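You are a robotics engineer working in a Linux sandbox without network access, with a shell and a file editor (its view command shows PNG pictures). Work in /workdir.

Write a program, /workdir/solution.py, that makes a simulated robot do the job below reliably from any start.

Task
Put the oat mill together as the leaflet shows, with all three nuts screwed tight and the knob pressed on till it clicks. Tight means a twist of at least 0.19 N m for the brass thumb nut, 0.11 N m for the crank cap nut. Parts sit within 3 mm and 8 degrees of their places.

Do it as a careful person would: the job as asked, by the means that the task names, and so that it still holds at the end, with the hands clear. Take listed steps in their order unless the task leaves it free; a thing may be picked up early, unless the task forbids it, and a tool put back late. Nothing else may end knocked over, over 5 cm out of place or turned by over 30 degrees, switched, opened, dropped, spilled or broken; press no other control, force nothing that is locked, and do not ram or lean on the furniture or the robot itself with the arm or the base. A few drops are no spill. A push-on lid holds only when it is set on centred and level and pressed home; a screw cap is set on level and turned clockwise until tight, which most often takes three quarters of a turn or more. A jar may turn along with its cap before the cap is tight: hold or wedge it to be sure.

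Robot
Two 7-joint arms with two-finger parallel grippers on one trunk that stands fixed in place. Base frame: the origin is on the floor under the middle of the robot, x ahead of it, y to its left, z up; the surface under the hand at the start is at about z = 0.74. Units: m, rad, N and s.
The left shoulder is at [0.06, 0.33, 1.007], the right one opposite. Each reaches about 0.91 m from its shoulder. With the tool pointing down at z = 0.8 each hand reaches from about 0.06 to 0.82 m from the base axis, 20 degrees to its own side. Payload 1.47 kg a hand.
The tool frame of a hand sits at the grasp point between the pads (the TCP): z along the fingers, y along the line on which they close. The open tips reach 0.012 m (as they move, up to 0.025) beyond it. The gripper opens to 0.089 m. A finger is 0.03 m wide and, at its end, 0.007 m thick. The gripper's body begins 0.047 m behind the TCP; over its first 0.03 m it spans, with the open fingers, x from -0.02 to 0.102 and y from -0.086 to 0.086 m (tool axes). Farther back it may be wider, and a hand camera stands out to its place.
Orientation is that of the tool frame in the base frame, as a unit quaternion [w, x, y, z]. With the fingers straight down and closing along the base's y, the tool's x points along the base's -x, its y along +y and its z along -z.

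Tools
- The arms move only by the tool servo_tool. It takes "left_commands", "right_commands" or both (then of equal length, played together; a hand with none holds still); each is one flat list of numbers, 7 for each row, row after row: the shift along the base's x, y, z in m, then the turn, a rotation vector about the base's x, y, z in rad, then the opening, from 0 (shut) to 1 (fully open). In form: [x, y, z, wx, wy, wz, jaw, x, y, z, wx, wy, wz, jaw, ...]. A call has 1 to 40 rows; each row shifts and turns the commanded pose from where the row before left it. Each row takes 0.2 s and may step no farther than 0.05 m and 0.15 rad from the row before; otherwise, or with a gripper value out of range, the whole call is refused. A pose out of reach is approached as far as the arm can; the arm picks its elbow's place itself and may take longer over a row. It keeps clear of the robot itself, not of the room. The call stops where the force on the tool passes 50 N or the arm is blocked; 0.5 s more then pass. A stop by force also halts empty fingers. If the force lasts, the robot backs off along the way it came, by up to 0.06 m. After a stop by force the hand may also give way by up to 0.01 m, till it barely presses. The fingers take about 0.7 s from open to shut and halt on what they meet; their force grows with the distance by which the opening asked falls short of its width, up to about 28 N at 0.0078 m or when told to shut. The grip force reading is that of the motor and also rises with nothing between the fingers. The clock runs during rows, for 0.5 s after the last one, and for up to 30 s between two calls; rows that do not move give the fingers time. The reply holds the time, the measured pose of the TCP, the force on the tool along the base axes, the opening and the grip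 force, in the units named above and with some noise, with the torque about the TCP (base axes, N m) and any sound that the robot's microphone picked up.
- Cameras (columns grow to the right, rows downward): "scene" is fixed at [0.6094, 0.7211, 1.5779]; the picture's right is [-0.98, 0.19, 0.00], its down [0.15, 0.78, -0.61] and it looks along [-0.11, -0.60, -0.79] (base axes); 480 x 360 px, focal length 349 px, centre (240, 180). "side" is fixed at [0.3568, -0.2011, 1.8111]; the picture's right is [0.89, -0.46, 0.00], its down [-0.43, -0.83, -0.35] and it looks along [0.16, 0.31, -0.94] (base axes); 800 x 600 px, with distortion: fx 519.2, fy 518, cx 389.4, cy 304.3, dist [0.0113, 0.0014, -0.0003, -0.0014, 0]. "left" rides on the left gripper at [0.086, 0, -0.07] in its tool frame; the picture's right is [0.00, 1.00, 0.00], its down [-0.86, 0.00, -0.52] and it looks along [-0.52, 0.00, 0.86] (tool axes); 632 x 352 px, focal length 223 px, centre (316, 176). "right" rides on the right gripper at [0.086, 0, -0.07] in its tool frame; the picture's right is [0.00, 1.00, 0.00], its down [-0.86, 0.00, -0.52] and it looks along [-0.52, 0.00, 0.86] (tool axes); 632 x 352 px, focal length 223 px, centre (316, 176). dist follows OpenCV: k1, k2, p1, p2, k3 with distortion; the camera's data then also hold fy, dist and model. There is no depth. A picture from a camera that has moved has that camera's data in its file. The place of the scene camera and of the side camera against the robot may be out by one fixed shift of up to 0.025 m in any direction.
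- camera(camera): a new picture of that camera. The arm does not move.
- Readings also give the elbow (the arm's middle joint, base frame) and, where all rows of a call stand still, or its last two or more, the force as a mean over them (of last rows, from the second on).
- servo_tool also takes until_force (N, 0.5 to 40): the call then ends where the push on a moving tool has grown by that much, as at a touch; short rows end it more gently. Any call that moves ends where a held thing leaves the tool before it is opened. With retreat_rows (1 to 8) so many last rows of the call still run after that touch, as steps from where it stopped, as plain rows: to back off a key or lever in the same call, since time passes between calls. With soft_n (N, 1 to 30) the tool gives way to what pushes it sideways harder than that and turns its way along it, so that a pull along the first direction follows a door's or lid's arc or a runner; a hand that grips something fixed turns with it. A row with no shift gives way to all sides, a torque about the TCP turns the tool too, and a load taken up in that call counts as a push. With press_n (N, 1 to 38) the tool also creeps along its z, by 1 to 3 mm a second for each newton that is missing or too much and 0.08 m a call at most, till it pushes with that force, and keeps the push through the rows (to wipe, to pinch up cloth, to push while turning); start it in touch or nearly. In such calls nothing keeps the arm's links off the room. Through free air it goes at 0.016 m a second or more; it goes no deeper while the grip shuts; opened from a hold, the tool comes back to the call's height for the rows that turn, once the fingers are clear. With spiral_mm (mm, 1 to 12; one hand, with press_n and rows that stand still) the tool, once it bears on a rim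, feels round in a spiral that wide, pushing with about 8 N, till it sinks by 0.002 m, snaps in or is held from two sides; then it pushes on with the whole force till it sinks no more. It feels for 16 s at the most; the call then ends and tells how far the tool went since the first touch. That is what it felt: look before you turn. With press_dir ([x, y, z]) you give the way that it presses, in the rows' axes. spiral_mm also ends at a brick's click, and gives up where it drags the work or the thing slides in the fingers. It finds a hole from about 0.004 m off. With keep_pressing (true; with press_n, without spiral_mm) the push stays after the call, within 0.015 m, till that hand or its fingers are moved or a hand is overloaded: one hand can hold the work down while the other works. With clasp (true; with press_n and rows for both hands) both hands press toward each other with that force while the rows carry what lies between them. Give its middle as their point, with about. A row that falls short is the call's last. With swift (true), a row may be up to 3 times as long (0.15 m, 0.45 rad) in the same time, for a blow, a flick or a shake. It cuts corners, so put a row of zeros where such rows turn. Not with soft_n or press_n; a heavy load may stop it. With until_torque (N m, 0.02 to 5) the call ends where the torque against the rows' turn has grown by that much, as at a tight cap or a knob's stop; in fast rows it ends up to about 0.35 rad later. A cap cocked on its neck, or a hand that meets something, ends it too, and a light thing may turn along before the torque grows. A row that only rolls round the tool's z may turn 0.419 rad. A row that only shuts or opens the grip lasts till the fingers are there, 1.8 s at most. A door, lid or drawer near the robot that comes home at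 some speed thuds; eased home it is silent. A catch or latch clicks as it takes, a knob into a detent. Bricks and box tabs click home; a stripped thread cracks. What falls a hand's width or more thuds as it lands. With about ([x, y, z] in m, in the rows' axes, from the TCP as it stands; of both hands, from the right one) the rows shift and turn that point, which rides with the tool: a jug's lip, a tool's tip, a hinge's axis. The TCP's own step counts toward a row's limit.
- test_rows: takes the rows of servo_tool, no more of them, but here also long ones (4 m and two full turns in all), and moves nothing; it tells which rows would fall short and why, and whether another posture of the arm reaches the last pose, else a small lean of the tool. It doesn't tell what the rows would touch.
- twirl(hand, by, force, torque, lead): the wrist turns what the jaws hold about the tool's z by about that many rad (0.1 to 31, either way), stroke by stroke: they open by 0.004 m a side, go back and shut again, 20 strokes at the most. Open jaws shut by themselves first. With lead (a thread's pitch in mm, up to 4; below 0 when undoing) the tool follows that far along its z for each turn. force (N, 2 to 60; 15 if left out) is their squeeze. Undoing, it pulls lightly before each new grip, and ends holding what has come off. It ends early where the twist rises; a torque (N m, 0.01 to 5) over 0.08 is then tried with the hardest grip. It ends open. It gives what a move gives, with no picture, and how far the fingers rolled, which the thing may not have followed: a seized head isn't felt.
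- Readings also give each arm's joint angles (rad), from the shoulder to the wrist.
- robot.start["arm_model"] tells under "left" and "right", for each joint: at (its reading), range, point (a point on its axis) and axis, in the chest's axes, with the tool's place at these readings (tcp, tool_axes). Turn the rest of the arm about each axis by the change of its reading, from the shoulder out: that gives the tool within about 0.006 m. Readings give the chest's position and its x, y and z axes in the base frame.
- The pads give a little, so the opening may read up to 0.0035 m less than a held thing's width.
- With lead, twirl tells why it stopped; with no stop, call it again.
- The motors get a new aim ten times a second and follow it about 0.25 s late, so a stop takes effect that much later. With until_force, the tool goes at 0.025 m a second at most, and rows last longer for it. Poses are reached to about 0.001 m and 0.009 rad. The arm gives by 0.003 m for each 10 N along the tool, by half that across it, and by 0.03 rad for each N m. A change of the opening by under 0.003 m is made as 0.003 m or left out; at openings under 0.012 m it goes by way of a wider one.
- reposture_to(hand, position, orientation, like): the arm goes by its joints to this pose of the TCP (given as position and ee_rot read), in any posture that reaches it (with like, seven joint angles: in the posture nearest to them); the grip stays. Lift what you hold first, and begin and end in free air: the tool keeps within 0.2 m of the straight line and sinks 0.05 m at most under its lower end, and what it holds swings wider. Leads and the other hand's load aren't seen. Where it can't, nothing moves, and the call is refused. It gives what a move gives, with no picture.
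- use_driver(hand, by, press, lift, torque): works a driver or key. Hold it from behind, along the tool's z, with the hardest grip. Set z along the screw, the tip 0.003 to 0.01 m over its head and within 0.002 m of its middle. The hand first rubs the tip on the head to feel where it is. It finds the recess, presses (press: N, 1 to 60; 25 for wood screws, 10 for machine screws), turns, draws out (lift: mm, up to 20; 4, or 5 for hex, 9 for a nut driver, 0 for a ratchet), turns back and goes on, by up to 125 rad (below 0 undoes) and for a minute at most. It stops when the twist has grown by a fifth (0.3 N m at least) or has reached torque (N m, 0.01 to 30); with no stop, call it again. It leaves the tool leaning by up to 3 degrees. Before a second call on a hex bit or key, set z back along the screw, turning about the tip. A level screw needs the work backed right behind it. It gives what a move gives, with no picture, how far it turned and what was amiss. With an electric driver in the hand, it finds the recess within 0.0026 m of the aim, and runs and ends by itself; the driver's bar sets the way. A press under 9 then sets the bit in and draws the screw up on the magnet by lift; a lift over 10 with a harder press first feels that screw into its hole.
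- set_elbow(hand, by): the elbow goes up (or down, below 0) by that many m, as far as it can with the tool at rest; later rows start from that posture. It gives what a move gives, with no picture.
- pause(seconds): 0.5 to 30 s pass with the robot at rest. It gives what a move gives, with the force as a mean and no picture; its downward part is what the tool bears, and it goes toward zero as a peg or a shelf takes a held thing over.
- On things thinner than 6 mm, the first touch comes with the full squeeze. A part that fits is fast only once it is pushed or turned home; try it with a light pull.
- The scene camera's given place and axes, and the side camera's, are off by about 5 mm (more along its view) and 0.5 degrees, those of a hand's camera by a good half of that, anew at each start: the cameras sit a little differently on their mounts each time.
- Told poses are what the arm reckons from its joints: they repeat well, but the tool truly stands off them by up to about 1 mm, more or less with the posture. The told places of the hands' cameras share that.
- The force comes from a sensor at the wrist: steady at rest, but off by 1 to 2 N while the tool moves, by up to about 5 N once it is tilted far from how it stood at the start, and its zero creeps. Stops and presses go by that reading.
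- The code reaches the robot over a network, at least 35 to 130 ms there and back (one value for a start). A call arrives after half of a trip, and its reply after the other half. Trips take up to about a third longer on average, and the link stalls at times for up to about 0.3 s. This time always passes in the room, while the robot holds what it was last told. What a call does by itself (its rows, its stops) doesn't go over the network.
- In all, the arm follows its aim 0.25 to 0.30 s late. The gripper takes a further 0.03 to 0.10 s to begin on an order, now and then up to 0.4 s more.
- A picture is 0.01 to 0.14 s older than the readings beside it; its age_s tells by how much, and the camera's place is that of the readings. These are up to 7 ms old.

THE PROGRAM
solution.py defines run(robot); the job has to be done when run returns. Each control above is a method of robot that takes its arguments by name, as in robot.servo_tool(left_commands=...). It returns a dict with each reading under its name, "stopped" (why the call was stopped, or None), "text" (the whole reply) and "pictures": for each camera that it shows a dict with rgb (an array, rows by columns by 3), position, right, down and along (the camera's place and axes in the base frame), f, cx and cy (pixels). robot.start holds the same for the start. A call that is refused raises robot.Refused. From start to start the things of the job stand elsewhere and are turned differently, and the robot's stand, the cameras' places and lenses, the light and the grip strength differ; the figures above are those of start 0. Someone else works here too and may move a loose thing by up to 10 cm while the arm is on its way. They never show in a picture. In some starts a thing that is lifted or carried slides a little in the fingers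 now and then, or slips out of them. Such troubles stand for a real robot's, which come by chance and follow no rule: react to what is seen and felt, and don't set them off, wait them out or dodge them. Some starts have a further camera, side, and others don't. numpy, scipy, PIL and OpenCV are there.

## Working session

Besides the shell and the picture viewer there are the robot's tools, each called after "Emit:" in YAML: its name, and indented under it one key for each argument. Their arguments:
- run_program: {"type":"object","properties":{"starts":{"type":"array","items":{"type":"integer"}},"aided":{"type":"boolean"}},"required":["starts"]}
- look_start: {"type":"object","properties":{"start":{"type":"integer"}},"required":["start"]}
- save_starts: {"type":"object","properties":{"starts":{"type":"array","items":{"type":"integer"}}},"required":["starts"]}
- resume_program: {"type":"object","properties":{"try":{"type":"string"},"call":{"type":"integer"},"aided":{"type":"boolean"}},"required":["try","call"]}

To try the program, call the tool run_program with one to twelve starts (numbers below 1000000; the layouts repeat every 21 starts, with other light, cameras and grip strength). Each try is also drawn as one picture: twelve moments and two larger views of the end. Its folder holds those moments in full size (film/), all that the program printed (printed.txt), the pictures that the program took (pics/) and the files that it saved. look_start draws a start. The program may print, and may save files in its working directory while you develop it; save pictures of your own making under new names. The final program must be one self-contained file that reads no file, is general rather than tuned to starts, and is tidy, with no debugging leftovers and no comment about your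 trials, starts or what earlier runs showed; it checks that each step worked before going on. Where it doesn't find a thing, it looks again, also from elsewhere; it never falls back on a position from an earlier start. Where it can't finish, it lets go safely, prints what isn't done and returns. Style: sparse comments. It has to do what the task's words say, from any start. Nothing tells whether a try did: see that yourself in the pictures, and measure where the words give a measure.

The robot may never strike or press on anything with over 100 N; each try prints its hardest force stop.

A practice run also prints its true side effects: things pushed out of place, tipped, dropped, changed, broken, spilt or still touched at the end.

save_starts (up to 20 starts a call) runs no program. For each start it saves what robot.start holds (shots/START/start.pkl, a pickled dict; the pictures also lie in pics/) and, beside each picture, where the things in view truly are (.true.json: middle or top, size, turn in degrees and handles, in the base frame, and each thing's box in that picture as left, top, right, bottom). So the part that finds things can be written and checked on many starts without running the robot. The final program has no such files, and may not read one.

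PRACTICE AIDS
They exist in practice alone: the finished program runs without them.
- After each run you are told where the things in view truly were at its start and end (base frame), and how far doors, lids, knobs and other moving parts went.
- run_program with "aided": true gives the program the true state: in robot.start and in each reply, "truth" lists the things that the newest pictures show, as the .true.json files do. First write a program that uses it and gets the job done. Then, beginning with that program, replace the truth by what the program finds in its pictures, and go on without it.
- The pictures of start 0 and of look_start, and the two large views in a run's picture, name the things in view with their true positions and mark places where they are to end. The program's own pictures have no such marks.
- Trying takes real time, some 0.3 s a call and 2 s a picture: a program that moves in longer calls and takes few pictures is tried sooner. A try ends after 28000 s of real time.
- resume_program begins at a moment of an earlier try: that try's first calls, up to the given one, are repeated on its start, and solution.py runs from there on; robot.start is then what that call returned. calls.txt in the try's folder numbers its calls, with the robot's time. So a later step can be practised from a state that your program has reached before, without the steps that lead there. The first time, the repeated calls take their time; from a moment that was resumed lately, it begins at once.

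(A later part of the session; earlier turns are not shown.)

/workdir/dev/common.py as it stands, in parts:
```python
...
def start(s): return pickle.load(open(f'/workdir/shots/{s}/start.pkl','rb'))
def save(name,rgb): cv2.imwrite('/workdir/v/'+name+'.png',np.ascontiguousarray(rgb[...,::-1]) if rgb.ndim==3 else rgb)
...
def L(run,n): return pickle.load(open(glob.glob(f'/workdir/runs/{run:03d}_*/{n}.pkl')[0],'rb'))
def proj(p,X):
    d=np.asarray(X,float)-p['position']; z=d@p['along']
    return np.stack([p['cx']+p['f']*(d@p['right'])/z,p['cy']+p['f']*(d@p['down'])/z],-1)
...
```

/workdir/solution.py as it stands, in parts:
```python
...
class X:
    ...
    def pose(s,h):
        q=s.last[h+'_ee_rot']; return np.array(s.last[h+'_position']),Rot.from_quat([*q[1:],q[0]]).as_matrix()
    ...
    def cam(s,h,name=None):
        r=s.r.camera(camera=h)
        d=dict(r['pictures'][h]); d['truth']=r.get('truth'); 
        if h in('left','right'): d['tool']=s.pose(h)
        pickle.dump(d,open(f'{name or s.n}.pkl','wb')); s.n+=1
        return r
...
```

```bash
cd /workdir; mkdir -p src; cat > src/10_geometry.py <<'E'
"""Assembles the oat mill: finds the parts with the hand cameras and fits them in the leaflet's order."""
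import itertools

import cv2
import numpy as np
from scipy import ndimage
from scipy.optimize import least_squares
from scipy.spatial.transform import Rotation

MM = 1e-3
DEG = np.pi / 180
EX, EY, EZ = np.eye(3)
DOWN = np.diag([-1.0, 1.0, -1.0])


class Trouble(Exception):
    """A step did not work out; it may be tried again."""


# Geometry

def rot(vector):
    return Rotation.from_rotvec(np.array(vector, float)).as_matrix()


def rotvec(R):
    return Rotation.from_matrix(np.array(R[..., :3, :3])).as_rotvec()


def frame(p=(0, 0, 0), R=np.eye(3)):
    p, R = np.asarray(p, float), np.asarray(R)
    T = np.zeros(np.broadcast_shapes(p.shape[:-1], R.shape[:-2]) + (4, 4))
    T[..., :3, :3], T[..., :3, 3], T[..., 3, 3] = R[..., :3, :3], p, 1
    return T


def spin(angle):
    return frame(R=rot(np.multiply.outer(angle, EZ)))


def apply(T, points):
    return np.asarray(points) @ T[:3, :3].T + T[:3, 3]


def apply_all(Ts, points):
    return points @ Ts[:, :3, :3].transpose(0, 2, 1) + Ts[:, None, :3, 3]


def shifted(T, by):
    return frame(T[..., :3, 3] + by, T)


def turned(T, vector, about):
    R = rot(vector)
    return frame(about - R @ about, R) @ T


def norm(v):
    return np.linalg.norm(v, axis=-1)


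def unit(v):
    return v / np.maximum(norm(v), 1e-12)[..., None]


def dot(a, b):
    return (a * b).sum(-1)


def wrap(angle, period=2 * np.pi):
    return (angle + period / 2) % period - period / 2


def heading(angle):
    return np.stack([np.cos(angle), np.sin(angle), np.zeros_like(angle)], -1)


def bearing(v):
    return np.arctan2(v[..., 1], v[..., 0])


def swing(a, b):
    """Rotation vector of the shortest turn from direction a to direction b."""
    axis = np.cross(a, b)
    return unit(axis) * np.arctan2(norm(axis), dot(a, b))[..., None]


def lean(T):
    return np.arccos(np.clip(T[..., 2, 2], -1, 1))


inv = np.linalg.inv
E
cat > src/40_kin.py <<'E'


# Arms

class Kinematics:
    """Closed-form postures of one arm with its elbow up, worked out from the robot's own arm model."""

    def __init__(self, model, chest):
        T, points, axes = np.eye(4), [], []
        for point, axis, angle in zip(model["point"], model["axis"], model["at"]):
            points.append(apply(T, point))
            axes.append(T[:3, :3] @ axis)
            T = T @ turned(np.eye(4), -angle * unit(np.array(axis)), np.array(point))
        self.signs = np.sign(np.sum(axes, axis=1))
        self.limits = np.array(model["range"])
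        self.shoulder = points[0] + chest
        self.upper, self.fore = points[3] - points[0], points[4] - points[3]
        self.hand = apply(T, model["tcp"]) - points[4]
        self.mount = np.round(T[:3, :3] @ np.array(model["tool_axes"]).T)

    def solve(self, T, swivel=0.0):
        """Joint angles for the tool poses T, and the reach that is left over."""
        R, z = T[:, :3, :3], T[:, :3, 2]
        heel = T[:, :3, 3] - self.hand[2] * z - self.shoulder
        a, b = norm(self.upper), norm(self.fore)
        straight = np.arccos(self.upper @ self.fore / (a * b))
        along = unit(heel * [1, 1, 0]) - 0.5 * EZ
        for _ in range(5):
            wrist = heel + self.hand[0] * unit(along - dot(along, z)[:, None] * z)
            span, out = norm(wrist), unit(wrist)
            elbow = straight + np.arccos(np.clip((span ** 2 - a * a - b * b) / (2 * a * b), -1, 1))
            bend = rot(elbow[:, None] * EY)
            local = unit(self.upper + bend @ self.fore)
            side = unit(np.cross(EZ, out))
            side = side * np.cos(swivel) + np.cross(out, side) * np.sin(swivel)
            shoulder = (np.stack([out, side, np.cross(out, side)], 2)
                        @ np.stack([local, EY + 0 * local, np.cross(local, EY)], 1))
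            along = (shoulder @ bend)[:, :, 2]
        first = self.euler(shoulder)
        flip = abs(first[:, 2]) > np.pi / 2
        first[flip] = wrap(first[flip] * [1, -1, 1] + [np.pi, 0, np.pi])
        last = self.euler((shoulder @ bend).transpose(0, 2, 1) @ R @ self.mount.T)
        return np.c_[first, elbow, last] * self.signs, a + b - span

    @staticmethod
    def euler(R):
        return np.c_[bearing(R[:, :, 2]), lean(R), np.arctan2(R[:, 2, 1], -R[:, 2, 0])]
E
cat > dev/t1.py <<'E'

import pickle,time
def run(robot):
    s=robot.start
    K={h:Kinematics(s['arm_model'][h],s['chest position']) for h in('left','right')}
    last=[s]
    def P(h):
        r=last[0];q=r[h+'_ee_rot'];return frame(r[h+'_position'],Rotation.from_quat([*q[1:],q[0]]).as_matrix())
    def fk(h):
        m=s['arm_model'][h];T=np.eye(4)
        for p,a,q0,q in zip(m['point'],m['axis'],m['at'],last[0][h+'_joint angles']): T=T@turned(np.eye(4),(q-q0)*np.array(a),np.array(p))
        return apply(T,m['tcp'])+s['chest position']
    def rep(tag,h,T):
        r=last[0];M=P(h)
        print(tag,r['t'],((M-T)[:3,3]*1e3).round(1),(rotvec(M@inv(T))/DEG).round(2),'dq',(np.array(r[h+'_joint angles'])-K[h].solve(T[None])[0][0]).round(2),r[h+'_contact_force'],r['stopped'])
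    def rp(h,T):
        q=Rotation.from_matrix(T[:3,:3]).as_quat();t=time.time()
        try: last[0]=robot.reposture_to(hand=h,position=T[:3,3].tolist(),orientation=[q[3],*q[:3]],like=K[h].solve(T[None])[0][0].tolist())
        except robot.Refused as e: print('REF',e)
        rep(f'repo {time.time()-t:.1f}',h,T)
    def mv(h,A,B,n,hold=0,tag='mv',ref=None):
        rows=[*((B-A)[:3,3]/n),*(rotvec(B@inv(A))/n),1]*n+[0,0,0,0,0,0,1]*hold
        last[0]=robot.servo_tool(**{h+'_commands':[float(v) for v in rows]});rep(tag,h,B if ref is None else ref)
    A=frame([.42,.35,1.05],rot(EZ*2.5)@DOWN);rp('left',A);print(last[0]['text'][:200])
    h='right'
    A=frame([.45,-.15,1.05],rot(-EZ*2)@DOWN);rp(h,A)
    mv(h,A,A,2,tag='hold')
    B=frame([.6,.05,.97],rot(-EZ*1)@DOWN)
    mv(h,A,B,10);mv(h,B,B,1,tag='hold');mv(h,B,B,3,tag='hold');mv(h,B,B,10,tag='hold')
    for d in [(.3,0,0),(.3,0,0),(-.3,0,0),(-.3,0,0),(0,.3,0),(0,.3,0),(0,-.3,0),(0,-.3,0),(0,0,-5),(0,0,-5),(0,0,5),(0,0,5)]:
        C=shifted(B,np.array(d)*MM);mv(h,B,C,1,1,tag=str(d));B=C
    for p,y in [((.35,-.2,1.0),-3),((.35,-.2,.85),-3),((.35,-.2,1.0),-3),((.7,-.25,.97),-1),((.4,.1,1.0),-2),((.33,-.25,1.0),-4),((.6,.05,.97),-1)]:
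        C=frame(p,rot(EZ*y)@DOWN);mv(h,B,C,22,1);B=C
    rp(h,B);mv(h,B,B,2,tag='hold')
    rp(h,frame([.45,-.5,1.0],rot(-EZ*2)@DOWN))
E
cat src/10_geometry.py src/40_kin.py dev/t1.py > solution.py
```

```text
(no output)
```

Emit:
run_program:
  starts: [0]
  aided: true

```text
start 0: the program ran to its end; ended at 65 s after 29 calls; force stops 0; side effects: none; picture: runs/007_start0/film.png
truly, at the start (base frame, m): flour cup middle [0.434, 0.244, 0.767], turned 93.0 degrees; flour sieve middle [0.481, 0.445, 0.758], turned 94.0 degrees; spacer post middle [0.393, 0.132, 0.768], turned 20.0 degrees; spacer post middle [0.723, 0.483, 0.768], turned 167.0 degrees; spacer post middle [0.682, 0.35, 0.777], turned -90.0 degrees; spacer post middle [0.729, 0.1, 0.777], turned 131.0 degrees; burr deck middle [0.477, 0.034, 0.759], turned -149.0 degrees; mill axle middle [0.682, -0.075, 0.806], turned -90.0 degrees; cone burr middle [0.723, -0.264, 0.763], turned -174.0 degrees; ring burr middle [0.512, 0.24, 0.76], turned 28.0 degrees; mill hopper middle [0.556, 0.467, 0.767], turned -4.0 degrees; mill bridge middle [0.414, -0.131, 0.752], turned 98.0 degrees; mill crank middle [0.484, -0.219, 0.761], turned -90.0 degrees; brass thumb nut middle [0.482, 0.177, 0.757], turned 74.0 degrees; brass thumb nut middle [0.733, -0.145, 0.757], turned -73.0 degrees; crank cap nut middle [0.592, -0.215, 0.758], turned -90.0 degrees
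truly, at the end (base frame, m): flour cup middle [0.434, 0.244, 0.767], turned 93.0 degrees; flour sieve middle [0.481, 0.445, 0.758], turned 94.0 degrees; spacer post middle [0.393, 0.132, 0.768], turned 20.0 degrees; spacer post middle [0.723, 0.483, 0.768], turned 167.0 degrees; spacer post middle [0.682, 0.35, 0.777], turned -90.0 degrees; spacer post middle [0.729, 0.1, 0.777], turned 131.0 degrees; burr deck middle [0.477, 0.034, 0.759], turned -149.0 degrees; mill axle middle [0.682, -0.075, 0.806], turned -90.0 degrees; cone burr middle [0.723, -0.264, 0.763], turned -174.0 degrees; ring burr middle [0.512, 0.24, 0.76], turned 28.0 degrees; mill hopper middle [0.556, 0.467, 0.767], turned -4.0 degrees; mill bridge middle [0.414, -0.131, 0.752], turned 98.0 degrees; mill crank middle [0.484, -0.219, 0.761], turned -90.0 degrees; brass thumb nut middle [0.482, 0.177, 0.757], turned 74.0 degrees; brass thumb nut middle [0.733, -0.145, 0.757], turned -73.0 degrees; crank cap nut middle [0.592, -0.215, 0.758], turned -90.0 degrees
0) 15.4 [ 0.2 -0.3 -0.3] [ 0.05  0.1  -0.19] dq [-0.08  0.01  0.15 -0.   -0.1   0.    0.04] [-0.1, -0.2, 0.5] None
(-0.3, 0, 0) 16.4 [ 0.4 -0.2 -0.3] [ 0.05  0.1  -0.09] dq [-0.08  0.01  0.15 -0.   -0.1   0.    0.04] [-0.1, -0.2, 0.4] None
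(-0.3, 0, 0) 17.4 [-0.2 -0.2 -0.1] [ 0.05  0.1  -0.09] dq [-0.08  0.    0.15  0.   -0.1   0.    0.05] [-0.1, 0.1, 0.4] None
(0, 0.3, 0) 18.4 [-0.2 -0.5 -0.1] [ 0.05  0.1  -0.19] dq [-0.08  0.    0.15  0.   -0.1   0.    0.05] [0.2, -0.1, 0.5] None
(0, 0.3, 0) 19.3 [ 0.   0.2 -0.2] [ 0.05  0.1  -0.09] dq [-0.08  0.01  0.15 -0.   -0.1   0.    0.05] [0.0, -0.1, 0.2] None
(0, -0.3, 0) 20.3 [ 0.   0.4 -0.2] [ 0.05  0.1  -0.19] dq [-0.08  0.01  0.15 -0.01 -0.1   0.    0.05] [-0.1, -0.2, 0.2] None
(0, -0.3, 0) 21.3 [-0.1 -0.2 -0.2] [ 0.05  0.1  -0.19] dq [-0.08  0.    0.15  0.   -0.1   0.    0.05] [0.0, 0.1, 0.5] None
(0, 0, -5) 22.3 [-0.1  0.2 -0.3] [ 0.05  0.1  -0.19] dq [-0.08  0.    0.15 -0.   -0.1   0.    0.05] [-0.2, -0.3, 0.2] None
(0, 0, -5) 23.2 [-0.1  0.   0.1] [ 0.05  0.1  -0.19] dq [-0.08  0.01  0.15 -0.   -0.1   0.01  0.05] [0.0, -0.4, 0.2] None
(0, 0, 5) 24.2 [ 0.  -0.1  0.2] [ 0.05  0.1  -0.09] dq [-0.08  0.    0.15 -0.   -0.1   0.    0.05] [0.0, -0.1, 0.2] None
(0, 0, 5) 25.2 [-0.1 -0.2 -0.1] [ 0.05  0.1  -0.09] dq [-0.08  0.    0.15 -0.   -0.1   0.    0.05] [-0.1, -0.2, 0.0] None
mv 30.4 [-0.8 -0.8  0.6] [ 0.13 -0.22  0.26] dq [-0.03 -0.01  0.02  0.    0.01 -0.   -0.02] [-0.2, 0.1, 0.1] None
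mv 35.5 [-0.8 -0.9  1.3] [0.   0.   0.03] dq [-0.04 -0.01  0.04  0.    0.02  0.01 -0.02] [-0.2, 0.2, 0.4] None
mv 40.7 [-1.  -1.   0.7] [ 0.12 -0.11  0.03] dq [-0.02 -0.01  0.02  0.    0.01  0.   -0.01] [-0.2, -0.3, 0.2] None
mv 45.9 [-1.2 -2.  -1. ] [0.05 0.1  0.07] dq [ 0.07 -0.   -0.12  0.01  0.07 -0.   -0.04] [-0.3, -0.3, 0.2] None
mv 51.0 [-0.4 -1.8  1. ] [-0.25 -0.03  0.19] dq [-0.02 -0.    0.02  0.   -0.01  0.01  0.  ] [-0.5, -0.1, -0.1] None
mv 56.2 [-0.7 -1.3  0.7] [ 0.16 -0.2   0.15] dq [ 0.18 -0.01 -0.15  0.   -0.1   0.01  0.09] [-0.1, -0.2, 0.2] None
mv 61.4 [ 0.1 -2.4 -0.7] [-0.1   0.05 -0.35] dq [ 0.05 -0.   -0.09  0.01  0.06 -0.   -0.02] [-0.3, -0.2, -0.3] None
repo 0.8 62.3 [-0.4  0.4  0.3] [-0.05 -0.1   0.17] dq [ 0.01  0.   -0.02 -0.    0.01  0.   -0.01] [-0.3, -0.6, 0.0] None
hold 63.3 [-0.4  0.2  0.1] [-0.1   0.05  0.17] dq [ 0.01  0.   -0.02 -0.    0.01  0.   -0.01] [-0.3, -0.5, 0.0] None
repo 1.6 65.3 [1.3 5.1 0.6] [-0.98  0.46  0.92] dq [ 0.03 -0.   -0.01  0.   -0.02  0.    0.01] [4.9, 10.8, 0.6] None
```

```bash
cd /workdir; head -16 runs/007_start0/printed.txt
```

```text
repo 1.9 2.7 [ 0.2 -0.1 -0.1] [ 0.07 -0.14  0.14] dq [ 0.01 -0.   -0.    0.   -0.   -0.    0.01] [-0.3, -0.2, -0.2] None
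t: 2.7
left_position: [0.4202, 0.3499, 1.0499]
left_ee_rot: [-0.001, 0.949, -0.314, 0.001]
left_contact_force: [-0.3, -0.2, -0.2]
left_torque: [0.03, -0.05, -0.01]
left_width: 0.0887
left_grasp_force:
repo 1.8 5.4 [0.4 0.1 0.4] [ 0.12 -0.19  0.1 ] dq [ 0. -0. -0.  0. -0. -0. -0.] [0.1, 0.0, 0.3] None
hold 6.4 [0.2 0.3 0.3] [ 0.03 -0.25  0.19] dq [ 0. -0. -0.  0. -0. -0. -0.] [0.0, -0.2, 0.2] None
mv 8.9 [-0.1  1.1  0.9] [ 0.05  0.1  -0.19] dq [-0.08  0.01  0.15 -0.01 -0.1   0.01  0.05] [-0.1, -0.1, 0.4] None
hold 9.7 [-0.2 -0.3 -0.5] [ 0.05  0.1  -0.09] dq [-0.08  0.    0.15  0.   -0.1   0.    0.05] [-0.1, -0.3, 0.3] None
hold 10.9 [-0.2 -0.3 -0.4] [ 0.05  0.1  -0.09] dq [-0.08  0.    0.15  0.   -0.1   0.    0.05] [-0.2, -0.4, 0.5] None
hold 13.5 [-0.2 -0.3 -0.4] [ 0.05  0.1  -0.09] dq [-0.08  0.    0.15  0.   -0.1   0.    0.05] [0.0, -0.3, 0.3] None
(0.3, 0, 0) 14.4 [-0.5 -0.3 -0.4] [ 0.05  0.1  -0.09] dq [-0.08  0.    0.15  0.   -0.1   0.    0.05] [0.0, -0.4, 0.3] None
(0.3, 0, 0) 15.4 [ 0.2 -0.3 -0.3] [ 0.05  0.1  -0.19] dq [-0.08  0.01  0.15 -0.   -0.1   0.    0.04] [-0.1, -0.2, 0.5] None
```

```bash
cd /workdir/dev; cat >> common.py <<'E'
def plane(p,O,U,V,ur,vr,s=5,step=10):
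    """rectify onto plane O+u*U+v*V (mm), with a grid"""
    u=np.arange(ur[0]*s,ur[1]*s)/s; v=np.arange(vr[0]*s,vr[1]*s)/s; A,B=np.meshgrid(u,v)
    uv=(proj(p,np.array(O)+1e-3*(A[...,None]*np.array(U)+B[...,None]*np.array(V)))-.5).astype(np.float32)
    im=cv2.remap(p['rgb'],uv[...,0],uv[...,1],cv2.INTER_CUBIC); o=im.copy()
    for a in range(int(np.ceil(ur[0]/step))*step,ur[1],step): x=int((a-ur[0])*s); cv2.line(o,(x,0),(x,9999),(0,200,255),1); cv2.putText(im,str(a),(x+1,10),0,.35,(255,0,0),1)
    for a in range(int(np.ceil(vr[0]/step))*step,vr[1],step): y=int((a-vr[0])*s); cv2.line(o,(0,y),(9999,y),(0,200,255),1); cv2.putText(im,str(a),(0,y-1),0,.35,(255,0,0),1)
    return cv2.addWeighted(im,.75,o,.25,0)
E
python3 -c "
from common import *
ims=[]
for n,ax,ur in(('grip1',0,(-70,115)),('grip2',1,(-95,95)),('grip4',1,(-75,75))):
    p=L(6,n); t,R=L(6,n.replace('grip','own'))['tool']; p['rgb']=(255*(p['rgb']/255.)**.6).astype(np.uint8)
    ims.append(plane(p,t,R[:,ax],R[:,2],ur,(-170,35),3,20))
save('a',np.hstack(ims))
"

```

```text
(no output)
```

View /workdir/v/a.png

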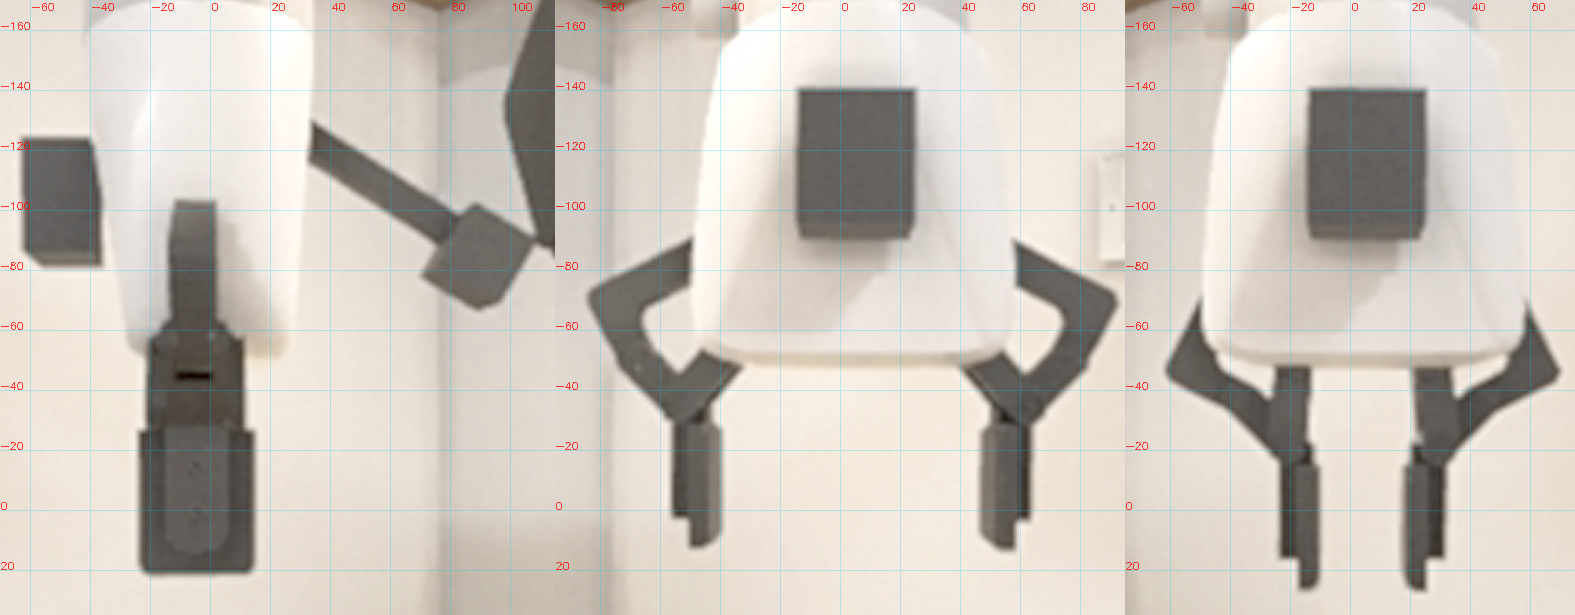

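```bash
cd /workdir; cat > src/41_arm.py <<'E'


FULL_OPENING = 0.0887
SWIVEL = -0.25


def upright_tool(p, yaw):
    """Tool pointing down, with its camera standing out toward the bearing yaw."""
    return frame(p, spin(yaw + np.pi)[..., :3, :3] @ DOWN)


class Arm:
    def __init__(self, robot, side):
        self.robot, self.side = robot, side
        self.sign = 1 if side == "left" else -1
        self.kinematics = Kinematics(robot.start["arm_model"][side], np.array(robot.start["chest position"]))
        self.shoulder = self.kinematics.shoulder
        self.jaw = FULL_OPENING
        self.read(robot.start)

    def read(self, reply):
        def value(name):
            return reply[f"{self.side}_{name}"]

        self.reply = reply
        self.pose = frame(value("position"), Rotation.from_quat(np.roll(value("ee_rot"), -1)).as_matrix())
        self.joints = np.array(value("joint angles"))
        self.force = np.array(reply.get(f"{self.side}_mean force", value("contact_force")))
        self.torque = np.array(value("torque"))
        self.width = value("width")
        return reply

    def posture(self, T):
        return self.kinematics.solve(T[None], SWIVEL)[0][0]

    def reaches(self, Ts, spare=4 * MM):
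        q, left_over = self.kinematics.solve(Ts, SWIVEL)
        low, high = self.kinematics.limits.T
        return ((left_over > spare) & (q > low + 0.25).all(1) & (q < high - 0.25).all(1)
                & (q[:, 5] > 0.25) & (abs(q[:, 4]) < 2.0))

    def line(self, A, B, step=0.04, turn=0.13):
        """Poses from A to B; the tool rolls the way round that the wrist allows."""
        tilts = [swing(-EZ, T[:3, 2]) for T in (A, B)]
        yaws = [bearing(rot(-tilt) @ T[:3, 0]) for tilt, T in zip(tilts, (A, B))]
        wrist = self.kinematics.solve(np.array([A, B]), SWIVEL)[0][:, 6] * self.kinematics.signs[6]
        guess = wrist[0] - wrist[1] + bearing(B[:3, 3] - self.shoulder) - bearing(A[:3, 3] - self.shoulder)
        roll = guess + wrap(yaws[1] - yaws[0] - guess)
        count = max(norm((B - A)[:3, 3]) / step, np.hypot(roll, norm(tilts[1] - tilts[0])) / turn, 1)
        while True:
            share = np.linspace(0, 1, int(np.ceil(count)) + 1)[:, None]
            R = rot(tilts[0] + share * (tilts[1] - tilts[0])) @ upright_tool(EZ, yaws[0] + share[:, 0] * roll)[:, :3, :3]
            if norm(rotvec(R[1:] @ inv(R[:-1]))).max() < turn * 1.1:
                return frame(A[:3, 3] + share * (B - A)[:3, 3], R)[1:]
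            count *= 1.2

    def send(self, steps, **options):
        rows = np.c_[steps, np.full(len(steps), np.clip(self.jaw / FULL_OPENING, 0, 1))]
        for first in range(0, len(rows), 40):
            commands = {f"{self.side}_commands": rows[first:first + 40].ravel().tolist()}
            if self.read(self.robot.servo_tool(**commands, **options))["stopped"]:
                break
        return self.reply["stopped"]

    def follow(self, poses, rest=1, **options):
        poses = np.concatenate([self.pose[None], poses])
        steps = np.c_[np.diff(poses[:, :3, 3], axis=0), rotvec(poses[1:] @ inv(poses[:-1]))]
        return self.send(np.r_[steps, np.zeros((rest, 6))], **options)

    def move(self, T, step=0.04, rest=1, **options):
        return self.follow(self.line(self.pose, T, step), rest, **options)

    def open(self, width):
        self.jaw = min(width, FULL_OPENING)
        self.send(np.zeros((2, 6)))

    def reposture(self, T):
        quaternion = np.roll(Rotation.from_matrix(T[:3, :3]).as_quat(), 1)
        self.read(self.robot.reposture_to(hand=self.side, position=T[:3, 3].tolist(),
                                          orientation=quaternion.tolist(), like=self.posture(T).tolist()))
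E
cat > dev/t2.py <<'E'

import pickle,time
def find_red(pics):
    gx,gy=np.meshgrid(np.arange(.25,.85,.004),np.arange(-.45,.45,.004),indexing='ij');X=np.dstack([gx,gy,gx*0+.767]);S=0
    for p in pics:
        d=X-p['position'];z=np.maximum(d@p['along'],1e-3)
        im=cv2.remap(p['rgb'],np.float32(p['cx']+p['f']*(d@p['right'])/z),np.float32(p['cy']+p['f']*(d@p['down'])/z),1).astype(np.float32)
        S=S+cv2.blur(np.float32((im[...,0]>1.45*im[...,1]+5)&(im[...,1]<1.25*im[...,2]+5)),(20,20))
    return X.reshape(-1,3)[np.argmax(cv2.GaussianBlur(S,(0,0),6))]
def run(robot):
    A=[Arm(robot,h) for h in('left','right')];out=[]
    def look(a,tag):
        p=dict(robot.camera(camera=a.side)['pictures'][a.side]);p.update(side=a.side,tag=tag,width=a.width,tool=a.pose,joints=a.joints);out.append(p)
    def go(a,T):
        while not a.reaches(T[None],.01)[0] and norm(T[:3,3]-a.shoulder)>.6: T=shifted(T,-.01*unit((T[:3,3]-a.shoulder)*[1,1,0]))
        s=a.move(T);dq=abs(a.joints-a.posture(T)).max()
        if s or dq>.5 or norm((a.pose-T)[:3,3])>.004: print(a.side,T[:3,3].round(2),s,(a.joints-a.posture(T)).round(2))
    park=lambda a:upright_tool([.42,.3*a.sign+.04,1.08],0)
    for a in A: a.reposture(park(a))
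    m=find_red(robot.start['pictures'].values())
    for a in A:
        for dx,dy,yaw in[(-.14,.33,-1),(-.14,.18,-1),(-.14,.03,-1),(.03,.08,-1),(.03,.24,-1),(.03,.34,1),(-.08,.3,1),(-.03,.12,1)]:
            go(a,upright_tool([m[0]+dx,m[1]+dy*a.sign,1.0],yaw*a.sign*np.pi/2));look(a,'survey')
        go(a,park(a))
    m=find_red(out)
    for a in A:
        for yaw in np.linspace(-2.6,2.6,6):
            go(a,upright_tool([m[0]-.02,m[1],.96],bearing(m-a.shoulder)+yaw));look(a,'calib')
        go(a,park(a))
    pickle.dump(out,open('views.pkl','wb'))
E
cat src/10_geometry.py src/40_kin.py src/41_arm.py dev/t2.py > solution.py; df -h /workdir | tail -1
```

```text
/dev/vda        252G  1.6G   80G   2% /
```

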